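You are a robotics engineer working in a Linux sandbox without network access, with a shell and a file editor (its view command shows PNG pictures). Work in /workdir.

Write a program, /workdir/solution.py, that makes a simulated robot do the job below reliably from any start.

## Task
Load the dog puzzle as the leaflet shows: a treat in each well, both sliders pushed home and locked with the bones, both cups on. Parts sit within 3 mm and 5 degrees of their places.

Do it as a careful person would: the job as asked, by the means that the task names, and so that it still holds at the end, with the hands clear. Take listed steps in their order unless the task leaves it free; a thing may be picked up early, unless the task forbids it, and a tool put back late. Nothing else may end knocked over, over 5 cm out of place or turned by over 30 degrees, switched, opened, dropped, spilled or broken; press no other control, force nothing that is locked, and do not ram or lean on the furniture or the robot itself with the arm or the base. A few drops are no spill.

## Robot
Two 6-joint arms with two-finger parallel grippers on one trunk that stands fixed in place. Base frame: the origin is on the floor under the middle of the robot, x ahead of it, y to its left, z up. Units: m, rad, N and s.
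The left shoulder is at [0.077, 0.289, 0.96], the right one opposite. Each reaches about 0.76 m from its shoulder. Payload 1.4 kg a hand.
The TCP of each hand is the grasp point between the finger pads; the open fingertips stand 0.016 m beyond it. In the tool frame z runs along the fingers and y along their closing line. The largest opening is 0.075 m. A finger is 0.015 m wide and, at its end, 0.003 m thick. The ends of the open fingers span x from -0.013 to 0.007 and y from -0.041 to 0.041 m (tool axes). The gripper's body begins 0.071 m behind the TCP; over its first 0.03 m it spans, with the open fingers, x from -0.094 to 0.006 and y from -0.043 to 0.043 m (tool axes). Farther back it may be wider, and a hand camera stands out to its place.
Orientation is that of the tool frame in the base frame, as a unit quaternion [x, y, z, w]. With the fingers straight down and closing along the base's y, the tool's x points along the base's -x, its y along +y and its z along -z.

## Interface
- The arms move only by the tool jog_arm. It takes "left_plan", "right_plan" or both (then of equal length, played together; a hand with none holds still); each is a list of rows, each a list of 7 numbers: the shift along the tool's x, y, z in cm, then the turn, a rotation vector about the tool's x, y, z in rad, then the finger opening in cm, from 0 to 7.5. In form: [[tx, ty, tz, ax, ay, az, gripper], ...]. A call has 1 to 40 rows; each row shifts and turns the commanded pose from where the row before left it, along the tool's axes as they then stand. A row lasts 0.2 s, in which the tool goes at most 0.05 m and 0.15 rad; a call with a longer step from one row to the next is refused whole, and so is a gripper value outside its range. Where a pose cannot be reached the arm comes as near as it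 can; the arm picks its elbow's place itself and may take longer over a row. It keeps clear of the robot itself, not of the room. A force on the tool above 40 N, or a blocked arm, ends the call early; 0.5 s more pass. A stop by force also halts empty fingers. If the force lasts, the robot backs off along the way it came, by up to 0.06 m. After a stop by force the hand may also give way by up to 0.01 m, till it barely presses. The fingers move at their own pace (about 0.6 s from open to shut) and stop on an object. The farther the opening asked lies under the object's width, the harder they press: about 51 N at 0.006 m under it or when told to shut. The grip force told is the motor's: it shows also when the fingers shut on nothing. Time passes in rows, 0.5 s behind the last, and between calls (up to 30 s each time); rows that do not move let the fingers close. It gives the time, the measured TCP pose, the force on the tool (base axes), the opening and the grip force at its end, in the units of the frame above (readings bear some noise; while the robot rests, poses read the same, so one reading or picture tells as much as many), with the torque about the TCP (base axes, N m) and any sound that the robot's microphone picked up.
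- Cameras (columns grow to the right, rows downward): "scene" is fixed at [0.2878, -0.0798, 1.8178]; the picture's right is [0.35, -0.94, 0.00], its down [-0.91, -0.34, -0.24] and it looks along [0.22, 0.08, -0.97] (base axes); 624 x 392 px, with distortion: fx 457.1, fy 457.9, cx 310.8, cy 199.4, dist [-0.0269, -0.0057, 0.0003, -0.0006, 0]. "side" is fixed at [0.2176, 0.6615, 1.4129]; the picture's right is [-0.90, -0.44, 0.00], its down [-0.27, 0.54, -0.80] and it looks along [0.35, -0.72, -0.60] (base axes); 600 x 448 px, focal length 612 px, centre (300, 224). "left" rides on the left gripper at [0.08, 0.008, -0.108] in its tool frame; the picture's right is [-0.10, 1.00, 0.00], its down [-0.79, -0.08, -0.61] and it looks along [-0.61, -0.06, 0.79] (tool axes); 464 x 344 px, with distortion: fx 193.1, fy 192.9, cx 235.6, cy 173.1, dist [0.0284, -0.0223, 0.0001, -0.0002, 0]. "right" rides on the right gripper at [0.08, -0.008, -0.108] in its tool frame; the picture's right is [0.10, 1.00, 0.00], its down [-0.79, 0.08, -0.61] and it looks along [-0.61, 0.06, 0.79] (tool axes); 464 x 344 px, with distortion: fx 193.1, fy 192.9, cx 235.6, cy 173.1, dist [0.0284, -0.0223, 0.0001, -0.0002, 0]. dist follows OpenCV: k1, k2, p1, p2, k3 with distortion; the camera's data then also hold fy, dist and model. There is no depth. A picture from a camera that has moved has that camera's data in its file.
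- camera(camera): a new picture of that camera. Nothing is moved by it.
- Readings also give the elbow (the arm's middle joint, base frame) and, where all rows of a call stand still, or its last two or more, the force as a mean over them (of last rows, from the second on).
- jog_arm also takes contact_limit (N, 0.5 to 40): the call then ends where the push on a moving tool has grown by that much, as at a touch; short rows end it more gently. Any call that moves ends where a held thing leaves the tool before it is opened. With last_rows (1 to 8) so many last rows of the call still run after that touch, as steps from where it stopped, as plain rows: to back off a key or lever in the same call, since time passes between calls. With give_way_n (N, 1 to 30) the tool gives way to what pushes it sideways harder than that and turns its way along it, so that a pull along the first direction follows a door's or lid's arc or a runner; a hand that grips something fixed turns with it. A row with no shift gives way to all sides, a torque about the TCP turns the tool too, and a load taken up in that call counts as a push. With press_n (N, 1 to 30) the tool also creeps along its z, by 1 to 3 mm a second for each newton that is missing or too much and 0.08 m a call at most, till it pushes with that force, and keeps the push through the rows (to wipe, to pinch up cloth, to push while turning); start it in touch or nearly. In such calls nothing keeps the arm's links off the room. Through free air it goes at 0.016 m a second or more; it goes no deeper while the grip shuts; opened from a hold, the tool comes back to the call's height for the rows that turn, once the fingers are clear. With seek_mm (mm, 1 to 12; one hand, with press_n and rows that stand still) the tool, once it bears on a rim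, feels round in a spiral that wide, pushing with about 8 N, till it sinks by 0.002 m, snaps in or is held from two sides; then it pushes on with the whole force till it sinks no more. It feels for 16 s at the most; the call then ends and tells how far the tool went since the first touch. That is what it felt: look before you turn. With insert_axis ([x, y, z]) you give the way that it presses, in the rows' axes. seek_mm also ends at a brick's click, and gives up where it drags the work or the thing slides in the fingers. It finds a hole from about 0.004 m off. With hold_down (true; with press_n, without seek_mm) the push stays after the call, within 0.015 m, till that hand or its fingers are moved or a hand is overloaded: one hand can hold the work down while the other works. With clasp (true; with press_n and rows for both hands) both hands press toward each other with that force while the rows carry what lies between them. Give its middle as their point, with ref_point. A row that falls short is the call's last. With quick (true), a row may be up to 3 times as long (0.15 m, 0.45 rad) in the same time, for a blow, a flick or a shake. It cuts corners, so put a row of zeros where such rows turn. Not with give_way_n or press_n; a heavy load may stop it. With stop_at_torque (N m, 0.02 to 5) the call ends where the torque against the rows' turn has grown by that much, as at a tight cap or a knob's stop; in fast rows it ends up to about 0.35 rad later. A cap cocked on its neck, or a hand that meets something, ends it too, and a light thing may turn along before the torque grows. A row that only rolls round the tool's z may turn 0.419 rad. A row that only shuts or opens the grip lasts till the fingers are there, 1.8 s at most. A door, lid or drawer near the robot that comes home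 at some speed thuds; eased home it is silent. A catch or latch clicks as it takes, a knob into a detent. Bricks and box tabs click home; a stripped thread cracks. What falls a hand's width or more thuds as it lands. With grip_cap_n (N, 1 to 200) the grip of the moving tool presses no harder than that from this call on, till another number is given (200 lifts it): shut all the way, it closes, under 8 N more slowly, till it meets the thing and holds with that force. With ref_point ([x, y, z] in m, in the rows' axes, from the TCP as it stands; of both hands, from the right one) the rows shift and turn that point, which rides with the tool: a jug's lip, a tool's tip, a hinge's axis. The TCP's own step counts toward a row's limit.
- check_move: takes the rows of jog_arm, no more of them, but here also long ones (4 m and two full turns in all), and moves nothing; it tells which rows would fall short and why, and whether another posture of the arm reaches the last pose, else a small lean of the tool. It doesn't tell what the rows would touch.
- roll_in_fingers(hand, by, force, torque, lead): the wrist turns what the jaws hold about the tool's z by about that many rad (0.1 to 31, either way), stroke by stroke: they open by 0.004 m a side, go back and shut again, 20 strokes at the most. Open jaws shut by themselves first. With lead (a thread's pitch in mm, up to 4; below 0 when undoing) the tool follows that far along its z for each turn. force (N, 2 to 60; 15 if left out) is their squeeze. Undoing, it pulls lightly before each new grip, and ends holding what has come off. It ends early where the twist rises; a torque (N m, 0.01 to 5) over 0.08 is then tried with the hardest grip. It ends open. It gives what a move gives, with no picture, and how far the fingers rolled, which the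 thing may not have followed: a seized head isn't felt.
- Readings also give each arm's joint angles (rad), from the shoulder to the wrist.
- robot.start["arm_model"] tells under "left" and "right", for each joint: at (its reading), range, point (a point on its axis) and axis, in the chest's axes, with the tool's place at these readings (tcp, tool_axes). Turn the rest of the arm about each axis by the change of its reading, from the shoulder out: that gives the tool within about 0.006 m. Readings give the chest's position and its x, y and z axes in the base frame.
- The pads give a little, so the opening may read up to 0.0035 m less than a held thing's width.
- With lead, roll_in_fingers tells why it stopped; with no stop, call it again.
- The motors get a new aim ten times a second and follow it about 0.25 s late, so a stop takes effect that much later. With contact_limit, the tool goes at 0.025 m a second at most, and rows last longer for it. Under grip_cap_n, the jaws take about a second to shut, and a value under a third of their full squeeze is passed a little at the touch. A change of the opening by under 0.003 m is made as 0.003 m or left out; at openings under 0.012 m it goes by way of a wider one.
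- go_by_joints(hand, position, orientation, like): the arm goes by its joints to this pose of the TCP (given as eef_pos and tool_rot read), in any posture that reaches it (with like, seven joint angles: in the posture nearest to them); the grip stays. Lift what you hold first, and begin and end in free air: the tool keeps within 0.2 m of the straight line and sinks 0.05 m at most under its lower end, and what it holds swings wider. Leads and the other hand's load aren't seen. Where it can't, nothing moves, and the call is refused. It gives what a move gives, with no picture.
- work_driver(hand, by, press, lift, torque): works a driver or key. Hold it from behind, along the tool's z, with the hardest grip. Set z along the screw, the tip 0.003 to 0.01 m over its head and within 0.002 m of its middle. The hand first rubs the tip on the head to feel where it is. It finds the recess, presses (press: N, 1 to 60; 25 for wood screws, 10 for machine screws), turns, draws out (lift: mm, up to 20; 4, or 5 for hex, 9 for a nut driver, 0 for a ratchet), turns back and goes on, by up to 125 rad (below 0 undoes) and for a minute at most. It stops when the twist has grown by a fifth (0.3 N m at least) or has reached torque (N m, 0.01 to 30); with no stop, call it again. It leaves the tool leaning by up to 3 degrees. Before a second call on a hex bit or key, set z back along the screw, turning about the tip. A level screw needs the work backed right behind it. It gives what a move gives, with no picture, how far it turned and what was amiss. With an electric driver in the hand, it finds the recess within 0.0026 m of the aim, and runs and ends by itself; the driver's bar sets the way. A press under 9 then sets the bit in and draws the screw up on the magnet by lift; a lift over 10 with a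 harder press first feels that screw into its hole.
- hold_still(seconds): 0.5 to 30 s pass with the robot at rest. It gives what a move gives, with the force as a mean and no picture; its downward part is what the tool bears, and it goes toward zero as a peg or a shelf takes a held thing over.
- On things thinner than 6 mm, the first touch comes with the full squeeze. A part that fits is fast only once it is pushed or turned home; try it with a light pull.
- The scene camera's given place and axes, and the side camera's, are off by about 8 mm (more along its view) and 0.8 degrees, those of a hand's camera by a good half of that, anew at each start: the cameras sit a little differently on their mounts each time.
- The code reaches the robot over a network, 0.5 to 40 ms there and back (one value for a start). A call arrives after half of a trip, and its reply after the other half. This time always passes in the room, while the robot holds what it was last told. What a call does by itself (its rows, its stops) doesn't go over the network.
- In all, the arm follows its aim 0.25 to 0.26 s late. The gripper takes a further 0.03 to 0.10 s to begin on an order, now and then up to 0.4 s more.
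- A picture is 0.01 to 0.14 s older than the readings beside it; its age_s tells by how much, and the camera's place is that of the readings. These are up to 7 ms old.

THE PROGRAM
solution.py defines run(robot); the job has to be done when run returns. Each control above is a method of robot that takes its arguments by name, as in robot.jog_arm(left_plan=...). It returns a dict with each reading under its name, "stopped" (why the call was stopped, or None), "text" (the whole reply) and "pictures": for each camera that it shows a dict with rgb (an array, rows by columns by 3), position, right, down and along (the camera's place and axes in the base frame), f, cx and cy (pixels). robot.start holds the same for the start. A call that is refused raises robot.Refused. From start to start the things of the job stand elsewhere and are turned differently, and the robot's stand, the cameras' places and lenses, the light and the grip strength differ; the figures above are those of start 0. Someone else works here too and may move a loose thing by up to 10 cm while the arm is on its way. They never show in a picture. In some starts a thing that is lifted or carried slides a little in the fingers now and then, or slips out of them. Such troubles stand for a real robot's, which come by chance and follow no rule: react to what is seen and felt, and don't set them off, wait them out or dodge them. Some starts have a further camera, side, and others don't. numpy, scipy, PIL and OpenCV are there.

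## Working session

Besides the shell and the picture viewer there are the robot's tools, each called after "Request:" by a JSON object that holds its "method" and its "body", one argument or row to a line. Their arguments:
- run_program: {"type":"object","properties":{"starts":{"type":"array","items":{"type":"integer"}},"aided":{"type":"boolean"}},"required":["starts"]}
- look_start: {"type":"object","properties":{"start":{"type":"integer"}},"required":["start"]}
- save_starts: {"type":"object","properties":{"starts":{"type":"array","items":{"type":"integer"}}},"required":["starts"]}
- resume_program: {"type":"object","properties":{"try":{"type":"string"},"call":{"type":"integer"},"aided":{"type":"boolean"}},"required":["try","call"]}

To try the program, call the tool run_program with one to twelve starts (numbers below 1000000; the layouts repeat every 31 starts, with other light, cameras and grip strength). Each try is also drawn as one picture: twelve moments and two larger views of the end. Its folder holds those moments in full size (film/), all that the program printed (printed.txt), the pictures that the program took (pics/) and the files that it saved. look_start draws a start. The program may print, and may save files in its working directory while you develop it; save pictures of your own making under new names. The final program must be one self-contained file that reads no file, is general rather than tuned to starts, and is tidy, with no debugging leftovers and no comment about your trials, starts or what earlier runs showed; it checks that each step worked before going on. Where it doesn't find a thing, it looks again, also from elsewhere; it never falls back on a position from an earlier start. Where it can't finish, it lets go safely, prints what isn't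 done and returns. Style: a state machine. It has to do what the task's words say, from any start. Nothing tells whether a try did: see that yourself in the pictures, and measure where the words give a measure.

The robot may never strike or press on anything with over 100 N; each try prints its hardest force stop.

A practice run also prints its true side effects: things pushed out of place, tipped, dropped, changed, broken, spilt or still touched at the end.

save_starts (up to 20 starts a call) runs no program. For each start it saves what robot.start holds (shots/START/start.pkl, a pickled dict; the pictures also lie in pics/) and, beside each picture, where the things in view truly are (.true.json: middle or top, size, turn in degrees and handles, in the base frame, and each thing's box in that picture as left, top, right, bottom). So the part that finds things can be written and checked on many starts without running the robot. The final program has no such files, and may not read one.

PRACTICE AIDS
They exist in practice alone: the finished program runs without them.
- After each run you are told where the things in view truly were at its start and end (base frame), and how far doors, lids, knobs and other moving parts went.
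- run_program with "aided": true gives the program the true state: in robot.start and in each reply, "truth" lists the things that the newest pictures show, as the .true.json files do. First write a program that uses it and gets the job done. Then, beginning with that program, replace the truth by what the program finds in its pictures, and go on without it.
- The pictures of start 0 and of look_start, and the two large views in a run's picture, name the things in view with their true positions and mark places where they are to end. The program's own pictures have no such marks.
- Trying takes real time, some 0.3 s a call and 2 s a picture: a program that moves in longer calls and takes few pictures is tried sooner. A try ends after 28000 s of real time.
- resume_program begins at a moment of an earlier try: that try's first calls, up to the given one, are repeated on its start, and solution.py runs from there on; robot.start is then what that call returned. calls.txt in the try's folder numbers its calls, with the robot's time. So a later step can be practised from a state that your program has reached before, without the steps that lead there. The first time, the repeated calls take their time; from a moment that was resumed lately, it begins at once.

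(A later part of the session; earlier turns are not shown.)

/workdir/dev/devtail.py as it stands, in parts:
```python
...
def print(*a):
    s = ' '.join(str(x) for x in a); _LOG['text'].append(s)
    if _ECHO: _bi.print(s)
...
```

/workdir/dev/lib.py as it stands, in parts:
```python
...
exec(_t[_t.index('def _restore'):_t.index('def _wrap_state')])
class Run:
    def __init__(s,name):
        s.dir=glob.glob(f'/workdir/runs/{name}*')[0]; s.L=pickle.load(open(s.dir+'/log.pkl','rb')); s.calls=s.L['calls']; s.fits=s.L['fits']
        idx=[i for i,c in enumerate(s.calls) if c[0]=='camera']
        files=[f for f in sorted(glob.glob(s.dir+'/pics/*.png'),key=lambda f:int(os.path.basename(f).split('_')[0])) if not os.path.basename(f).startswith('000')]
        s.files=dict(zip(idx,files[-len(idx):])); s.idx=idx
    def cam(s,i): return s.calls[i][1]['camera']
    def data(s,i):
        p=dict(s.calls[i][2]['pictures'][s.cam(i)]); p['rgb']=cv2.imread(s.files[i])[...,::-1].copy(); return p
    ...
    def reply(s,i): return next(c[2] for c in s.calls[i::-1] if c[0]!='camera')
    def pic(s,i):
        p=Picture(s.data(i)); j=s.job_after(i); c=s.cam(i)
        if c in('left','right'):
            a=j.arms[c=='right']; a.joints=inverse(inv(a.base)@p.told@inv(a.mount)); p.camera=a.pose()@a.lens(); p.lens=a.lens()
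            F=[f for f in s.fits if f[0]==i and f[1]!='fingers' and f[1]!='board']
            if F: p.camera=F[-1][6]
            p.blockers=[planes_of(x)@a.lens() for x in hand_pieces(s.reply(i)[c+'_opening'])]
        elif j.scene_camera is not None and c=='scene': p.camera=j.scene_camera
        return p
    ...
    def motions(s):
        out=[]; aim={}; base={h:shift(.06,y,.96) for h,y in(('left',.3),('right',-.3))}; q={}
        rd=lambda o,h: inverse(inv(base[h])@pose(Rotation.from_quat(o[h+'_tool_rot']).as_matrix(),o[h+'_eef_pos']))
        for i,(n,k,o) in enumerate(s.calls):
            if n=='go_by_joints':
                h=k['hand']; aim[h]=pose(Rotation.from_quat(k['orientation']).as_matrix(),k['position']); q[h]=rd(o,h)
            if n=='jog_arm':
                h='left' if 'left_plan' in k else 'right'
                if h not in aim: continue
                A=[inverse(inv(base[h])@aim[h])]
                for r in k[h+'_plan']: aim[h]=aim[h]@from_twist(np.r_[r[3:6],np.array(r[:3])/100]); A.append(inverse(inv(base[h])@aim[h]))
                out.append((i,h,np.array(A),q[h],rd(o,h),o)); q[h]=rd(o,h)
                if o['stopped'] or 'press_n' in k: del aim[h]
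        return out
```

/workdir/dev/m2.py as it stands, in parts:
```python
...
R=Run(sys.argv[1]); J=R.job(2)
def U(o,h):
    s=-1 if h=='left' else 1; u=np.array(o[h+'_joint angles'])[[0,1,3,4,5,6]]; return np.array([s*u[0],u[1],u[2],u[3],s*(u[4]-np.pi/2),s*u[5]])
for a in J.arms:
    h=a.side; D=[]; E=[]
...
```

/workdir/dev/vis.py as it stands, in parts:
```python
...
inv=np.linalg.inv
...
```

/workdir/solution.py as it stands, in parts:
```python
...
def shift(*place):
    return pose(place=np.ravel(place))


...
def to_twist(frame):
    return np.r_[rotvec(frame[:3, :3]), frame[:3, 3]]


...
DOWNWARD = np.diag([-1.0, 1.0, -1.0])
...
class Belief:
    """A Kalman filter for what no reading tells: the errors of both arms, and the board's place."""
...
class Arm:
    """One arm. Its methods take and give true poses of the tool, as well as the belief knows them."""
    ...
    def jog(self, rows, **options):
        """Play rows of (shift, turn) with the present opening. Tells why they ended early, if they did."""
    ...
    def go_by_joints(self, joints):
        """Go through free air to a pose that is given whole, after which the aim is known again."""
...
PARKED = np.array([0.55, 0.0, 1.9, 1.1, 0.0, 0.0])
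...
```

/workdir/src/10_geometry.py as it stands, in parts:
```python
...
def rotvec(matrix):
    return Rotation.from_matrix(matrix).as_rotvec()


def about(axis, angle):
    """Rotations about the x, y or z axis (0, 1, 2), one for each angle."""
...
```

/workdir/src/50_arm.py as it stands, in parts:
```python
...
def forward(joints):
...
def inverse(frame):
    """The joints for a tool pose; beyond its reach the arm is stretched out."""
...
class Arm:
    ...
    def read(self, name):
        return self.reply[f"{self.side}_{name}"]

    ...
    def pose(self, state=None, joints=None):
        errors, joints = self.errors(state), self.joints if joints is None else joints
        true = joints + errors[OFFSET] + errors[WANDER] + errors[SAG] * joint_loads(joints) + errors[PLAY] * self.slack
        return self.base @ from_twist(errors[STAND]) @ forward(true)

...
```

```bash
cd /workdir/dev; python3 - <<'E'
s=open('lib.py').read()
s=s.replace("rd=lambda o,h: inverse(inv(base[h])@pose(Rotation.from_quat(o[h+'_tool_rot']).as_matrix(),o[h+'_eef_pos']))","rd=U")
s=s.replace("class Run:","""def U(o,h):
    s=-1 if h=='left' else 1; u=np.array(o[h+'_joint angles'])[[0,1,3,4,5,6]]; return np.array([s*u[0],u[1],u[2],u[3],s*(u[4]-np.pi/2),s*u[5]])
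class Run:""")
s=s.replace("a.joints=inverse(inv(a.base)@p.told@inv(a.mount))","a.joints=U(s.reply(i),c)")
open('lib.py','w').write(s)
E
python3 - <<'E'
from lib import *
R=Run('006')
for i,h,A,q0,q1,o in R.motions():
    if h!='left' or i>135: continue
    f=lambda v:' '.join(f'{x*1000:4.0f}' for x in v)
    # last direction of each joint
    d=[]
    for j in range(6):
        q=q0[j]; b=.004; s='.'
        for a in A[:,j]:
            n=np.clip(q,a-b,a+b)
            if abs(n-q)>1e-4: s='+' if n>q else '-'
            q=n
        d.append(s)
    e=(forward(A[-1])-forward(q1)); az=q1[0]
    print(f'{i:3d} {len(A)-1:2d}',''.join(d),'q',q1[[0,1,2,5]].round(1),'lag',f(A[-1]-q1),'| rtz',(about(2,-az)@e[:3,3]*1000).round(1),'F',(about(2,-az)@o[h+'_force']).round(0))
E
```

```text
  1 23 +-+-++ q [ 0.6 -0.   1.9  0. ] lag    2   -3    2   -8    4    2 | rtz [ 1.3 -0.2  0.1] F [ 1. -1.  0.]
 16 27 -+-+-- q [-0.4  0.7  1.  -0. ] lag   -1    9   -9    7   -3   -2 | rtz [ 0.2 -0.1 -1.8] F [-7. -1. -2.]
 18 18 +-+--- q [-0.3  0.7  1.2 -1.1] lag    4   -5    4    1   -5   -1 | rtz [-1.   2.7  0.8] F [ 1. -1.  0.]
 20 20 --+-++ q [-0.3  0.5  1.6  0.1] lag    0   -9    7   -6    7    7 | rtz [-0.1 -0.8  2.3] F [ 2.  0. -1.]
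 22 18 -+-+-+ q [-0.5  0.7  1.2  1.1] lag   -2    8   -4    5   -9    2 | rtz [-0.5  0.8 -2.3] F [-0.  0.  0.]
 24 19 ++-+-- q [-0.4  1.   0.8 -0. ] lag    0    8   -9    9   -5   -3 | rtz [-0.8  0.9 -1.1] F [ 3. -0. -0.]
 26 29 +-++++ q [ 0.6 -0.   1.9  0. ] lag   -2  -11    7    4    3    1 | rtz [-2.9 -1.1  0.9] F [ 0. -0. -1.]
 47 38 ++-+-+ q [-1.   1.   0.8  0. ] lag    2   18  -17   12   -1   -2 | rtz [-0.9  0.9 -3.9] F [-1. -1. -0.]
 49  9 -++-+- q [-1.   1.1  0.9  0. ] lag   -4    9   -3   -1    5   -6 | rtz [-0.7 -3.  -3.7] F [2. 0. 1.]
 51  1 +-..-+ q [-1.   1.1  0.9  0. ] lag   -0   -8    2   -5   -4   -3 | rtz [2.1 0.3 3.1] F [-2.  0. -1.]
 53  1 ----+- q [-1.   1.1  0.9  0. ] lag   -6   -1   -9    0    3   -6 | rtz [ 2.9 -3.5  2.6] F [ 3.  0. -1.]
 55  1 -+-.-+ q [-1.   1.1  1.   0. ] lag   -1   19  -20   13   -3    2 | rtz [-0.6  0.1 -4. ] F [ 7. -0. -1.]
 56  1 .+-+.. q [-1.   1.1  0.9  0. ] lag   -3   16  -18   13    0   -0 | rtz [-0.7 -1.4 -3. ] F [ 0. -0.  0.]
 58 23 +++--- q [-0.1  1.   1.  -0.1] lag   -1    2  -14    2   -1   -7 | rtz [ 3.2 -0.6  2. ] F [-5. -1. -0.]
 60  3 .+-+++ q [-0.1  1.1  0.9 -0.1] lag    0   11   -8    6   -0   -1 | rtz [-1.   0.1 -3. ] F [-2. -1.  1.]
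 62  1 .+-+-- q [-0.1  1.1  0.8 -0.1] lag    2    8   -8    7   -7   -4 | rtz [-0.8  1.9 -1.5] F [-5.  0.  0.]
 64  1 .+-+-+ q [-0.1  1.2  0.8 -0.1] lag    1   10   -9   11   -6    0 | rtz [-1.8  1.3 -2. ] F [-1.  0. -0.]
 66  1 .-+-+- q [-0.1  1.1  0.8 -0.1] lag    1   -4   -9   -1    1   -4 | rtz [ 3.3 -0.   3.5] F [-2.  1. -1.]
 68  1 .--... q [-0.1  1.1  0.8 -0.1] lag    1   -0   -4   -1    1   -4 | rtz [ 1.3 -0.   0.8] F [-1. -1. -0.]
 69  4 .--+.. q [-0.1  1.1  0.7 -0.1] lag   -1   -4   13   -5    1   -4 | rtz [-1.5 -0.9 -1. ] F [-1. -1. -2.]
 71 19 --+-+- q [-0.8  0.9  1.2 -0.8] lag    1  -11   19  -16    3   -3 | rtz [-0.4 -0.1 -0.2] F [ 1.  0. -1.]
 73 27 --+--+ q [-1.   0.9  1.2  1. ] lag   -0   -0  -10    3   -0    4 | rtz [2.4 0.1 2.4] F [ 3.  0. -0.]
 75 34 +-+++- q [ 0.6 -0.   1.9 -0. ] lag    1   -7   -3    7    4   -0 | rtz [-0.9 -0.5  2.3] F [1. 0. 0.]
 77 40 -++--+ q [-0.6  0.3  1.9  1.3] lag   -4   11   -3   -2   -5    5 | rtz [ 1.1 -0.5 -2.2] F [0. 0. 1.]
 78 36 ++-+++ q [-0.9  1.2  0.6  1.9] lag    2   14  -10    6    1    3 | rtz [-0.9  1.  -4.8] F [-2.  0.  1.]
 80 40 +-+-+- q [-0.8  1.1  0.7 -0.8] lag    2   10  -19   10    3   -1 | rtz [1.  0.6 0.1] F [ 9. -1. -1.]
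 81 17 +-+-+- q [-0.7  1.1  0.7 -1.9] lag    2    7  -23   11   -1   -2 | rtz [2.3 1.2 2.8] F [-7. -0. -1.]
 83 31 --+--+ q [-0.8  1.   1.   0. ] lag   -1    3  -25   12   -3    5 | rtz [ 3.5 -0.   5.6] F [ 2. -0. -0.]
 85 31 ++-++- q [-0.7  1.1  0.7 -1.9] lag    0   11  -29   16   -1   -4 | rtz [1.9 0.3 2. ] F [-5. -0.  0.]
 87 31 --+--+ q [-0.8  1.   0.9  0. ] lag   -5    1  -14    6   -8    2 | rtz [ 2.1 -1.2  3.3] F [ 0.  1. -1.]
 89 31 ++-++- q [-0.7  1.1  0.7 -1.9] lag   -1   15  -22   14   -1   -6 | rtz [ 0.1 -0.3 -2.3] F [-5. -0.  0.]
 91 31 --+--+ q [-0.8  1.   0.9  0. ] lag   -2   -0  -14   -0   -3    9 | rtz [ 3.8 -0.1  4.4] F [1. 0. 0.]
 93 31 ++-++- q [-0.7  1.1  0.7 -1.9] lag    2   11  -10   11    1   -1 | rtz [-1.6  0.9 -3.6] F [0. 0. 0.]
 95 31 --+--+ q [-0.8  1.   0.9  0. ] lag   -4   -6   -4   -4  -10    6 | rtz [ 2.6 -0.3  4.5] F [ 1.  0. -0.]
 97 31 ++-++- q [-0.7  1.1  0.7 -1.9] lag   -2   19  -25   19    1   -6 | rtz [-0.7 -1.1 -3.4] F [-2. -0. -0.]
 99 31 --+--+ q [-0.8  1.   0.9  0. ] lag   -1   -0    1   -2   -4    4 | rtz [ 0.3  0.5 -0. ] F [-3. -1. -1.]
101 31 ++-++- q [-0.7  1.1  0.7 -1.9] lag   -0   12  -16   13    3   -3 | rtz [-0.7 -0.6 -1.9] F [-10.  -1.  -0.]
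103 31 --+--+ q [-0.8  1.   1.   0. ] lag   -4    8  -29   14   -4    1 | rtz [ 3.6 -1.4  4. ] F [ 2. -1. -1.]
105 31 ++-++- q [-0.7  1.1  0.7 -1.9] lag    2   19  -34   25    1   -3 | rtz [ 0.1  1.  -0.8] F [0. 0. 0.]
107 31 --+--+ q [-0.8  1.   0.9  0. ] lag   -1    2   -6    1   -3    7 | rtz [1.  0.4 0.6] F [1. 1. 0.]
109 31 ++-++- q [-0.7  1.1  0.7 -1.9] lag   -0   22  -51   34    1   -5 | rtz [ 1.6 -0.1  2.1] F [ 1. -0.  0.]
111 31 --+--+ q [-0.8  1.   0.9  0. ] lag   -5    4  -19    9   -3    1 | rtz [ 2.3 -2.   3.3] F [ 2. -0. -0.]
113 31 ++-++- q [-0.7  1.1  0.7 -1.9] lag   -3   17  -23   20    5   -6 | rtz [-1.2 -2.1 -2.7] F [-1.  0.  0.]
115 31 --+--+ q [-0.8  1.   0.9  0. ] lag   -8   -5   -6   -1   -8    4 | rtz [ 2.3 -2.7  4.4] F [ 2. -0. -1.]
117 31 ++-++- q [-0.7  1.1  0.7 -1.9] lag    1   22  -37   21    3   -3 | rtz [ 1.2  0.3 -1.9] F [-9. -1. -0.]
119 31 --+--+ q [-0.8  1.   1.   0. ] lag   -3    7  -29   16   -4    2 | rtz [ 3.2 -1.   4.5] F [ 7. -0. -1.]
121 31 ++-++- q [-0.7  1.1  0.7 -1.9] lag   -2   10  -15   12   -1  -10 | rtz [-0.2 -0.9 -1.3] F [1. 0. 0.]
123 31 --+--+ q [-0.8  1.   0.9  0. ] lag   -5    0  -14    7   -6   -1 | rtz [ 1.9 -1.7  3.8] F [-1. -0.  0.]
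125 31 ++-++- q [-0.7  1.1  0.7 -1.9] lag   -1   23  -41   30    1   -7 | rtz [-0.1 -0.8 -1.6] F [-2.  0.  1.]
127 31 --+--+ q [-0.8  1.   1.   0. ] lag   -5    9  -30   21   -6    2 | rtz [ 2.1 -1.9  3.6] F [ 2. -0. -0.]
129 31 ++-++- q [-0.7  1.1  0.7 -1.9] lag   -2   26  -42   26    3   -3 | rtz [ 0.7 -1.6 -2.1] F [-9.  1. -1.]
131 31 --+--+ q [-0.8  1.   1.   0. ] lag   -4   11  -33   19   -6    6 | rtz [ 3.2 -1.   3.5] F [-4. -0. -0.]
133  8 -++--- q [-0.9  1.1  1.1 -0.1] lag   -5   10  -11    3   -5   -4 | rtz [ 1.  -2.4 -2.1] F [-1.  0. -1.]
135 40 +--+++ q [ 0.6 -0.   1.9  0. ] lag   -1    1  -24   18    1   -5 | rtz [ 2.  -0.7  5.9] F [2. 0. 0.]
```

```bash
cd /workdir/dev; cat > m1.py <<'E'
from lib import *
from scipy.optimize import least_squares
for name in sys.argv[1:]:
  R=Run(name); M=R.motions()
  for h in('left','right'):
    m=[x for x in M if x[1]==h and x[5][h+'_gripper_force']<1e9]
    if len(m)<15: continue
    def res(p):
        out=[]
        for i,_,A,q0,q1,o in m:
            q=q0
            for a in A: q=np.clip(q,a-p[6:]-abs(p[:6]),a-p[6:]+abs(p[:6]))
            F,G=forward(q),forward(q1); Rz=about(2,-q1[0])
            out.append(np.r_[Rz@(G-F)[:3,3],Rz@rotvec(G[:3,:3]@F[:3,:3].T)*.3])
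        return np.r_[np.ravel(out)*1000,(p-np.r_[3,8,6,5,4,4,[0]*6]/1e3)*100]
    r=least_squares(res,np.r_[3,8,6,5,4,4,[0]*6]/1e3,x_scale=.003,loss='soft_l1',max_nfev=12); e=r.fun[:-12].reshape(-1,6)/[1,1,1,.3,.3,.3]
    print(name,h,len(m),r.x*1000,'rms',e.std(0),'auto',np.array([np.corrcoef(e[1:,k],e[:-1,k])[0,1] for k in range(6)]))
    if len(sys.argv)==2 and h=='left':
        for k in range(3): print(' '.join(f'{x:.1f}' for x in e[:,k]))
E
python3 m1.py 006
```

```text
006 left 80 [  1.92   6.66   2.74   5.     3.51   3.49  -1.45   4.97 -12.28   7.28  -1.44  -1.07] rms [1.28 1.01 1.82 2.48 4.43 2.33] auto [ 0.28  0.18  0.26  0.31 -0.    0.12]
0.7 -0.1 3.2 2.4 0.9 0.3 2.5 0.3 0.8 0.5 1.0 1.1 0.0 -2.6 0.5 0.1 1.0 -0.9 1.1 2.4 2.8 0.3 0.5 0.9 0.0 1.1 -0.2 -1.4 -2.5 0.1 -0.6 -1.7 1.0 -0.5 0.1 1.8 0.1 -1.5 -0.6 1.1 -2.2 -0.1 0.6 -0.2 -1.8 -1.1 -0.4 0.2 -0.5 0.1 -1.2 -1.0 -0.7 -1.0 -0.5 -0.5 0.8 -2.7 -0.7 0.2 0.7 -1.1 1.5 0.4 -1.3 0.2 -1.3 0.1 -1.5 -0.8 -0.0 0.0 -2.5 -1.6 -1.7 -1.1 -1.3 -0.9 2.8 1.4
0.1 -0.8 -1.7 -1.0 -1.5 -0.0 1.0 0.3 0.9 0.9 1.3 -0.8 1.5 1.5 -0.1 -1.1 -0.2 -0.3 -0.2 0.7 -1.8 -0.7 0.0 0.2 -1.1 -0.9 -1.2 -0.9 -0.3 0.3 0.3 -0.8 -0.9 -0.6 1.1 -1.4 0.6 0.4 -1.0 -1.3 0.1 1.1 2.1 1.8 -0.3 0.0 0.9 0.8 0.8 1.0 1.6 0.1 1.2 0.6 0.3 -0.3 0.5 0.0 -0.3 0.2 0.4 -2.0 2.8 1.1 0.4 1.3 -0.2 -0.7 -0.9 -1.9 2.4 1.1 1.2 -1.1 0.3 0.1 -0.4 -0.1 1.2 -0.7
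2.7 0.3 2.4 1.4 1.1 -0.2 1.9 2.5 0.6 -0.3 1.5 1.1 1.4 -5.0 1.5 0.0 0.6 -0.8 1.9 5.4 3.0 0.7 0.6 1.1 2.4 3.2 0.9 -1.9 -4.1 0.4 0.2 -0.7 1.5 -0.8 1.3 3.7 -0.3 -0.2 -1.3 3.1 -4.2 0.5 0.6 -0.7 -0.2 -0.8 -0.9 -0.1 -0.5 0.1 -0.0 0.2 -1.3 -1.7 -2.3 -1.9 0.3 -3.4 -2.4 -0.8 -0.3 -1.6 -0.7 -2.0 -0.8 0.2 -1.4 0.5 -0.2 1.2 1.2 -0.0 -3.5 -1.2 -2.4 -1.8 -2.3 0.1 -1.1 0.3
006 right 21 [ 2.11  5.71  0.72  2.15  1.99  2.74  1.36 -1.23  0.12 -1.   -1.19  2.29] rms [1.38 0.7  1.33 2.19 3.93 2.3 ] auto [-0.25 -0.14 -0.16 -0.22 -0.02 -0.18]
```

```bash
cd /workdir; cat > dev/e3.py <<'E'

import pickle
def run(robot):
    b=Belief(); L,Rr=[Arm(robot,s,b) for s in('left','right')]; log=[]
    Rr.go_by_joints(PARKED*(-1,1,1,1,1,1))
    rng=np.random.default_rng(1)
    def go(tag,aims,**k):
        fr=forward(np.array([L.aim]+list(aims))); rows=[to_twist(s) for s in inv(fr[:-1])@fr[1:]]
        q0=L.aim; L.aim=aims[-1]; L.jog(rows,**k); log.append((tag,np.array([q0]+list(aims)),L.reply))
    for place in ((.42,.12,.86),(.53,.12,.86)):
        q=inverse(inv(L.base)@pose(about(1,-.1)@DOWNWARD,place)); L.go_by_joints(q); log.append(('gbj',np.array([q]),L.reply))
        for i in range(8): go('zero1',[q])
        for i in range(4): go('zero6',[q]*6)
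        for i in range(3): L.reply=robot.hold_still(seconds=1.0); log.append(('hold',np.array([q]),L.reply))
        D=[inverse(shift(d*.03/norm(d))@forward(q)) for d in rng.normal(size=(8,3))]
        for d in D:
            go('away',list(np.linspace(q,d,3)[1:])); go('fast',[q])
            go('away',list(np.linspace(q,d,3)[1:])); go('slow',[q+(d-q)*s for s in(.6,.35,.2,.12,.07,.04,.02,.01,0)])
            go('away',list(np.linspace(q,d,3)[1:])); B=np.array([4,10,8,8,7,6])/1e3
            go('dither',[q+(d-q)*.4,q]+[q+B*s for s in(1.6,-1.4,1.2,-1,.8,-.6,.4,-.2,0)])
            go('away',list(np.linspace(q,d,3)[1:])); go('same',[q+(d-q)*.4,q-B*2.5,q-B*2,q-B*1.5,q-B,q-B*.5,q])
        for i in range(10): go('zero1',[q])
    pickle.dump([(t,a,{k:v for k,v in o.items() if k!='pictures'}) for t,a,o in log],open('m.pkl','wb'))
E
cat src/*.py dev/e3.py > solution.py
```

```text
(no output)
```

Request:
{"method": "run_program", "body": {
  "starts": [8],
  "aided": true
}}

```text
start 8: the program ran to its end; ended at 234 s after 181 calls; force stops 0; side effects: none; picture: runs/007_start8/film.png
truly, at the start (base frame, m): dog puzzle board middle [0.473, 0.136, 0.757], turned -88.0 degrees; liver treat middle [0.431, -0.102, 0.75], turned -90.0 degrees; liver treat middle [0.431, -0.154, 0.75], turned -90.0 degrees; liver treat middle [0.431, -0.206, 0.75], turned -90.0 degrees; liver treat middle [0.307, -0.093, 0.746], turned -87.0 degrees; puzzle slider middle [0.499, -0.112, 0.757], turned -90.0 degrees; puzzle cup middle [0.571, -0.12, 0.766], turned -90.0 degrees; locking bone middle [0.487, -0.18, 0.765], turned -90.0 degrees; puzzle slider middle [0.499, -0.248, 0.757], turned -90.0 degrees; puzzle cup middle [0.562, -0.249, 0.766], turned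 5.0 degrees; locking bone middle [0.643, -0.158, 0.761], turned 111.0 degrees; puzzle parts tray middle [0.505, -0.18, 0.746], turned -90.0 degrees
truly, at the end (base frame, m): dog puzzle board middle [0.473, 0.136, 0.757], turned -88.0 degrees; liver treat middle [0.431, -0.102, 0.75], turned -90.0 degrees; liver treat middle [0.431, -0.154, 0.75], turned -90.0 degrees; liver treat middle [0.431, -0.206, 0.75], turned -90.0 degrees; liver treat middle [0.307, -0.093, 0.746], turned -87.0 degrees; puzzle slider middle [0.499, -0.112, 0.757], turned -90.0 degrees; puzzle cup middle [0.571, -0.12, 0.766], turned -90.0 degrees; locking bone middle [0.487, -0.18, 0.765], turned -90.0 degrees; puzzle slider middle [0.499, -0.248, 0.757], turned -90.0 degrees; puzzle cup middle [0.562, -0.249, 0.766], turned 5.0 degrees; locking bone middle [0.643, -0.158, 0.761], turned 111.0 degrees; dog puzzle leaflet middle [0.779, 0.031, 0.873], turned -91.0 degrees; puzzle parts tray middle [0.505, -0.18, 0.746], turned -90.0 degrees; small yellow t-shirt middle [0.562, 0.491, 0.774], its own corners (two of the hem, then the upper outer ends) [[0.562, 0.422, 0.742], [0.562, 0.479, 0.741], [0.656, 0.52, 0.741], [0.48, 0.432, 0.745]], the middle of its top edge [0.567, 0.582, 0.741], 21% lying open
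```

```bash
cd /workdir/dev; python3 - <<'E'
from lib import *
L=pickle.load(open('../runs/007_start8/m.pkl','rb')); S={}; seg=0
f=lambda v:' '.join(f'{x*1000:4.0f}' for x in v)
for t,A,o in L:
    q=U(o,'left'); e=(about(2,-q[0])@(forward(q)-forward(A[-1]))[:3,3]*1000)
    if t=='gbj': seg+=1
    S.setdefault((seg,t),[]).append(np.r_[(q-A[-1])*1000,e])
    if t in('gbj','zero1','zero6','hold') and (seg==1 or len(S[seg,t])<9): print(t,f(q-A[-1]),e.round(1))
for k,v in S.items():
    if k[1] not in('gbj','hold'): print(k,np.mean(v,0).round(1),np.std(v,0).round(1))
for t,A,o in L[:100]:
    if t in('slow','fast'): print(t,f(np.clip(A[-1]-A[0],-.099,.099)),'|',f(U(o,'left')-A[-1]))
E
```

```text
gbj    2    2   12  -10    2   -7 [-1.2  0.2 -3.5]
zero1    2   -0   12   -8    2   -7 [-1.5  0.2 -2.7]
zero1    2   -0   12   -8    2   -7 [-1.5  0.2 -2.7]
zero1    2   -0   11   -8    2   -7 [-1.2  0.2 -2.5]
zero1    2   -0   11   -8    2   -7 [-1.2  0.2 -2.5]
zero1    2   -0   11   -8    2   -7 [-1.2  0.2 -2.5]
zero1    2   -0   11   -8    2   -7 [-1.2  0.2 -2.5]
zero1    2   -0   11   -8    2   -7 [-1.2  0.2 -2.5]
zero1    2   -0   11   -8    2   -7 [-1.2  0.2 -2.5]
zero6    2   -0   11   -8    2   -7 [-1.2  0.2 -2.5]
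zero6    2   -0   11   -8    2   -7 [-1.2  0.2 -2.5]
zero6    2   -0   11   -8    2   -7 [-1.2  0.2 -2.5]
zero6    2   -0   11   -8    2   -7 [-1.2  0.2 -2.5]
hold    2   -0   11   -8    2   -7 [-1.2  0.2 -2.5]
hold    2   -0   11   -8    2   -7 [-1.2  0.2 -2.5]
hold    2   -0   11   -8    2   -7 [-1.2  0.2 -2.5]
zero1   -0   -4    7   -8    2   -3 [ 0.4 -0.5 -0. ]
zero1   -0   -4    7   -8    2   -3 [ 0.4 -0.5 -0. ]
zero1   -0   -4    7   -8    2   -3 [ 0.4 -0.5 -0. ]
zero1   -0   -4    7   -8    2   -3 [ 0.4 -0.5 -0. ]
zero1   -0   -4    7   -8    2   -3 [ 0.4 -0.5 -0. ]
zero1   -0   -4    7   -8    2   -3 [ 0.4 -0.5 -0. ]
zero1   -0   -4    7   -8    2   -3 [ 0.4 -0.5 -0. ]
zero1   -0   -4    7   -8    2   -3 [ 0.4 -0.5 -0. ]
zero1   -0   -4    7   -8    2   -3 [ 0.4 -0.5 -0. ]
zero1   -0   -4    7   -8    2   -3 [ 0.4 -0.5 -0. ]
gbj   -2  -55   95  -78   -2   -5 [ 7.4 -0.8  3.5]
zero1    0  -70  107 -115   -1   -5 [15.7  0.   7.8]
zero1    0  -70  107 -115   -1   -5 [15.7  0.   7.8]
zero1    0  -70  100 -115   -1   -5 [17.   0.   9.5]
zero1    0  -70  100 -115   -1   -5 [17.   0.   9.5]
zero1    0  -69   99 -115   -1   -5 [17.1  0.   9.3]
zero1    0  -69   99 -115   -1   -5 [17.1  0.   9.3]
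zero1    0  -69   99 -115   -1   -5 [17.1  0.   9.3]
zero1    0  -69   99 -115   -1   -5 [17.1  0.   9.3]
zero6    0  -69   97 -115   -1   -5 [17.4  0.   9.8]
zero6    0  -69   97 -115   -1   -5 [17.4  0.   9.8]
zero6    0  -67   97 -115   -1   -5 [17.3  0.   8.8]
zero6    0  -67   95 -115   -1   -5 [17.6  0.   9.3]
hold    0  -67   95 -115   -1   -5 [17.6  0.   9.3]
hold    0  -67   95 -115   -1   -5 [17.6  0.   9.3]
hold    0  -67   95 -115   -1   -5 [17.6  0.   9.3]
(1, 'zero1') [ 0.8 -2.4  8.7 -8.4  1.9 -4.8 -0.3 -0.2 -1.2] [1.  2.  2.1 0.  0.  2.  0.8 0.3 1.2]
(1, 'zero6') [ 1.9 -0.2 10.8 -8.4  1.9 -7.  -1.2  0.2 -2.5] [0. 0. 0. 0. 0. 0. 0. 0. 0.]
(1, 'away') [-1.6  3.   0.3 -1.1 -2.4 -3.  -0.  -0.3 -1.1] [2.7 8.6 9.1 9.4 2.6 3.3 1.4 1.1 2.1]
(1, 'fast') [ 1.1 -7.6  8.7 -3.4 -2.4 -0.8 -1.1  0.8  0.9] [ 3.3  8.3 11.4  7.8  1.9  4.1  1.9  1.5  2.3]
(1, 'slow') [ 0.6 -1.5  1.7 -0.2 -1.4  0.7 -0.3  0.5  0.2] [2.  5.8 4.1 6.6 2.4 4.4 1.3 0.7 1.5]
(1, 'dither') [-1.   1.5 -1.9  2.1  0.9 -0.7 -0.  -0.6 -0.1] [0.9 2.2 5.8 3.7 1.7 2.9 1.1 0.5 0.8]
(1, 'same') [-1.5 -5.7  1.7 -4.6 -2.3 -3.9  1.2 -0.4  1.7] [1.  3.8 4.4 4.3 2.8 1.5 0.7 0.5 1. ]
(2, 'zero1') [   1.8  -54.1   88.1 -113.4    1.    -1.6   17.3    0.7    4.6] [ 1.5 13.7 11.9  1.   2.   3.5  0.7  0.6  3.9]
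(2, 'zero6') [   0.1  -67.9   96.4 -114.6   -1.2   -5.5   17.4    0.     9.4] [0.  1.  0.9 0.  0.  0.  0.1 0.  0.4]
(2, 'away') [  1.  -29.5  66.8 -59.4   1.8   0.2   5.4   0.2  -1.8] [ 2.5 38.  68.1 57.8  3.4  3.2  7.8  1.2  3.9]
(2, 'fast') [   1.2  -63.4  127.9 -103.2    0.    -1.7    8.2    0.5   -0.3] [ 2.6 21.  46.9 13.   1.7  3.5  7.1  1.5  3.5]
(2, 'slow') [  -0.   -47.7   99.5 -112.1   -0.6   -1.9   14.2    0.    -1.3] [ 2.3 10.8 20.5  5.9  1.1  3.6  1.9  1.2  2.1]
(2, 'dither') [   0.7  -40.4   81.6 -100.8    2.3   -1.    14.    -0.    -0.5] [ 2.4 13.8 33.4 15.1  1.9  2.1  2.7  1.   3.2]
(2, 'same') [   0.6  -64.2  127.3 -113.4    0.6   -1.6   11.     0.1    0.1] [ 1.9 17.5 30.3  5.7  2.5  1.7  5.6  0.8  3.6]
fast  -66   12   23  -32   -6  -66 |   -3   -2  -10   10   -0   -3
slow  -66   12   23  -32   -6  -66 |    4   -4    2    4    2    4
fast  -12   99  -99   37   -1  -12 |   -0  -11    4   -1   -3   -2
slow  -12   99  -99   37   -1  -12 |   -0   -0   -3    1   -3   -0
fast  -26   99  -99   15   -2  -26 |    6  -16   23  -13   -3    2
slow  -26   99  -99   15   -2  -26 |    2   -5    7   -4   -3   -0
fast  -16  -27   99  -99   -1  -16 |    2    2    4    3   -5   -2
slow  -16  -27   99  -99   -1  -16 |    2    9   -5    8   -0    5
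fast   38   53  -99   99    3   38 |   -3   -9    2   -6   -5   -5
slow   38   53  -99   99    3   38 |   -3   -9    7   -8   -5   -7
fast  -29  -99   99  -21   -3  -29 |    6    7    4    4   -1    9
slow  -29  -99   99  -21   -3  -29 |   -0    7   -0    6   -0    5
fast   51   81  -99   46    5   50 |    2  -12   19  -13   -1   -2
slow   51   81  -99   46    5   50 |   -1   -4    5  -11   -3   -5
fast  -46   73  -44  -28   -4  -46 |   -0  -18   25   -8   -0   -3
slow  -46   73  -44  -28   -4  -46 |    2   -4    2    6    2    4
```

```bash
cd /workdir/dev; python3 - <<'E'
from lib import *
L=pickle.load(open('../runs/007_start8/m.pkl','rb')); S={}; seg=0
f=lambda v:' '.join(f'{x*1000:4.0f}' for x in v)
for k,(t,A,o) in enumerate(L):
    if t=='gbj': print(k,A[-1],U(o,'left'),o['text'][:700] if k else '')
print(L[92][2]['text'][-700:])
for t,A,o in L[:90]:
    if t in('same','dither'): 
        q=U(o,'left'); print(t,f(np.clip(A[-1]-A[0],-.099,.099)),'|',f(q-A[-1]),(about(2,-q[0])@(forward(q)-forward(A[-1]))[:3,3]*1000).round(1), o['left_force'])
E
```

```text
0 [-0.43  0.64  1.45  0.97 -0.04 -0.43] [-0.43  0.64  1.46  0.96 -0.04 -0.44] 
90 [-0.35  1.29  0.24  1.52 -0.03 -0.35] [-0.35  1.24  0.34  1.44 -0.04 -0.35] clock: 118.3
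left_eef_pos: [0.5316, 0.1188, 0.8619]
left_tool_rot: [-0.002, 0.998, -0.005, 0.068]
left_force: [-4.7, 1.0, -0.2]
left_moment: [-0.1, -0.14, -0.03]
left_opening: 0.0751
left_gripper_force: 0.0
left_joint angles: [0.349, 1.237, 0.0, 0.335, 1.438, 1.607, 0.351]
left_elbow: [0.313, 0.208, 1.0459]
right_eef_pos: [0.2824, -0.4366, 0.9567]
right_tool_rot: [0.271, 0.96, -0.018, 0.066]
right_force: [0.5, 0.5, 1.3]
right_moment: [-0.02, -0.01, 0.0]
right_opening: 0.0751
right_gripper_force: 0.1
right_joint angles: [-0.552, 0.003, 0.0, 1.901, 1.103, 1.569, -0.002]
right_elbow: [0.0779, -0.3111, 1.2239]
chest position: [-0.0001, -0.0001, 0.9598]
chest axes: [[1.0, 0.0, 0.0], [0.0, 1.0, 0.
, -0.55]
left_moment: [-0.12, -0.24, 0.03]
left_opening: 0.0751
left_gripper_force: 0.1
left_joint angles: [0.347, 1.222, 0.0, 0.347, 1.401, 1.606, 0.351]
left_elbow: [0.3118, 0.209, 1.0499]
right_eef_pos: [0.2824, -0.4366, 0.9567]
right_tool_rot: [0.271, 0.96, -0.018, 0.066]
right_force: [0.7, 0.0, 0.2]
right_mean force: [0.18, -0.09, 0.51]
right_moment: [0.03, 0.03, 0.0]
right_opening: 0.0751
right_gripper_force: 0.0
right_joint angles: [-0.552, 0.003, 0.0, 1.901, 1.103, 1.569, -0.002]
right_elbow: [0.0779, -0.3111, 1.2239]
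left joints allow a turn about the tool's z of: [0.0, -1.745]
chest position: [-0.0001, -0.0001, 0.9598]
chest axes: [[1.0, 0.0, 0.0], [0.0, 1.0, 0.0], [0.0, 0.0, 1.0]]
dither  -66   12   23  -32   -6  -66 |   -1   -4   11   -3   -1   -3 [-2.1 -0.4 -0.9] [-0.8, 0.3, -0.6]
same  -66   12   23  -32   -6  -66 |   -1   -0   -5    3   -5   -3 [1.1 0.3 1.2] [-5.3, 1.9, -0.4]
dither  -12   99  -99   37   -1  -12 |   -1    3    2   -1   -0   -2 [-0.5 -0.5 -1.5] [-0.3, 0.4, -1.1]
same  -12   99  -99   37   -1  -12 |   -3   -9    5   -4   -3   -5 [ 0.6 -0.9  2.3] [-1.6, 0.0, 0.2]
dither  -26   99  -99   15   -2  -26 |   -0    2   -5    8   -1    2 [-0.4  0.2  0.6] [0.7, -0.1, -0.8]
same  -26   99  -99   15   -2  -26 |   -1   -9    2   -4   -5   -3 [1.5 0.3 3. ] [0.0, 0.1, 0.5]
dither  -16  -27   99  -99   -1  -16 |   -1    3   -5    8   -0   -0 [-0.5 -0.4  0.2] [1.9, -0.9, 0.9]
same  -16  -27   99  -99   -1  -16 |   -1   -4   -3    1   -5   -5 [1.4 0.2 2.3] [-3.5, 1.4, -0.6]
dither   38   53  -99   99    3   38 |   -3    2   -2    3    2   -5 [-0.1 -1.8 -0.1] [0.0, 0.3, -0.2]
same   38   53  -99   99    3   38 |   -1   -0   -2   -3    2   -2 [ 1.6 -0.8  0.5] [-4.8, 1.9, -1.0]
dither  -29  -99   99  -21   -3  -29 |   -0    3   -3    1    4    5 [ 0.5 -0.5 -0.3] [4.4, -1.7, 0.2]
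same  -29  -99   99  -21   -3  -29 |   -3   -9    4  -10   -3   -3 [ 2.3 -0.9  2.5] [0.1, -0.5, 0.4]
dither   51   81  -99   46    5   50 |   -1    3  -10    3    2   -2 [ 2.3 -0.8  1.3] [0.7, -0.2, 0.6]
same   51   81  -99   46    5   50 |   -1   -9    7  -10   -0   -7 [ 1.5 -0.7  1.8] [-4.8, 2.0, -0.8]
dither  -46   73  -44  -28   -4  -46 |   -0    2   -2    1    2   -0 [ 0.4 -0.4 -0.2] [2.6, -1.2, 0.5]
same  -46   73  -44  -28   -4  -46 |   -0   -4    7   -6    2   -3 [-0.1 -0.5 -0. ] [-5.9, 2.4, -1.0]
```

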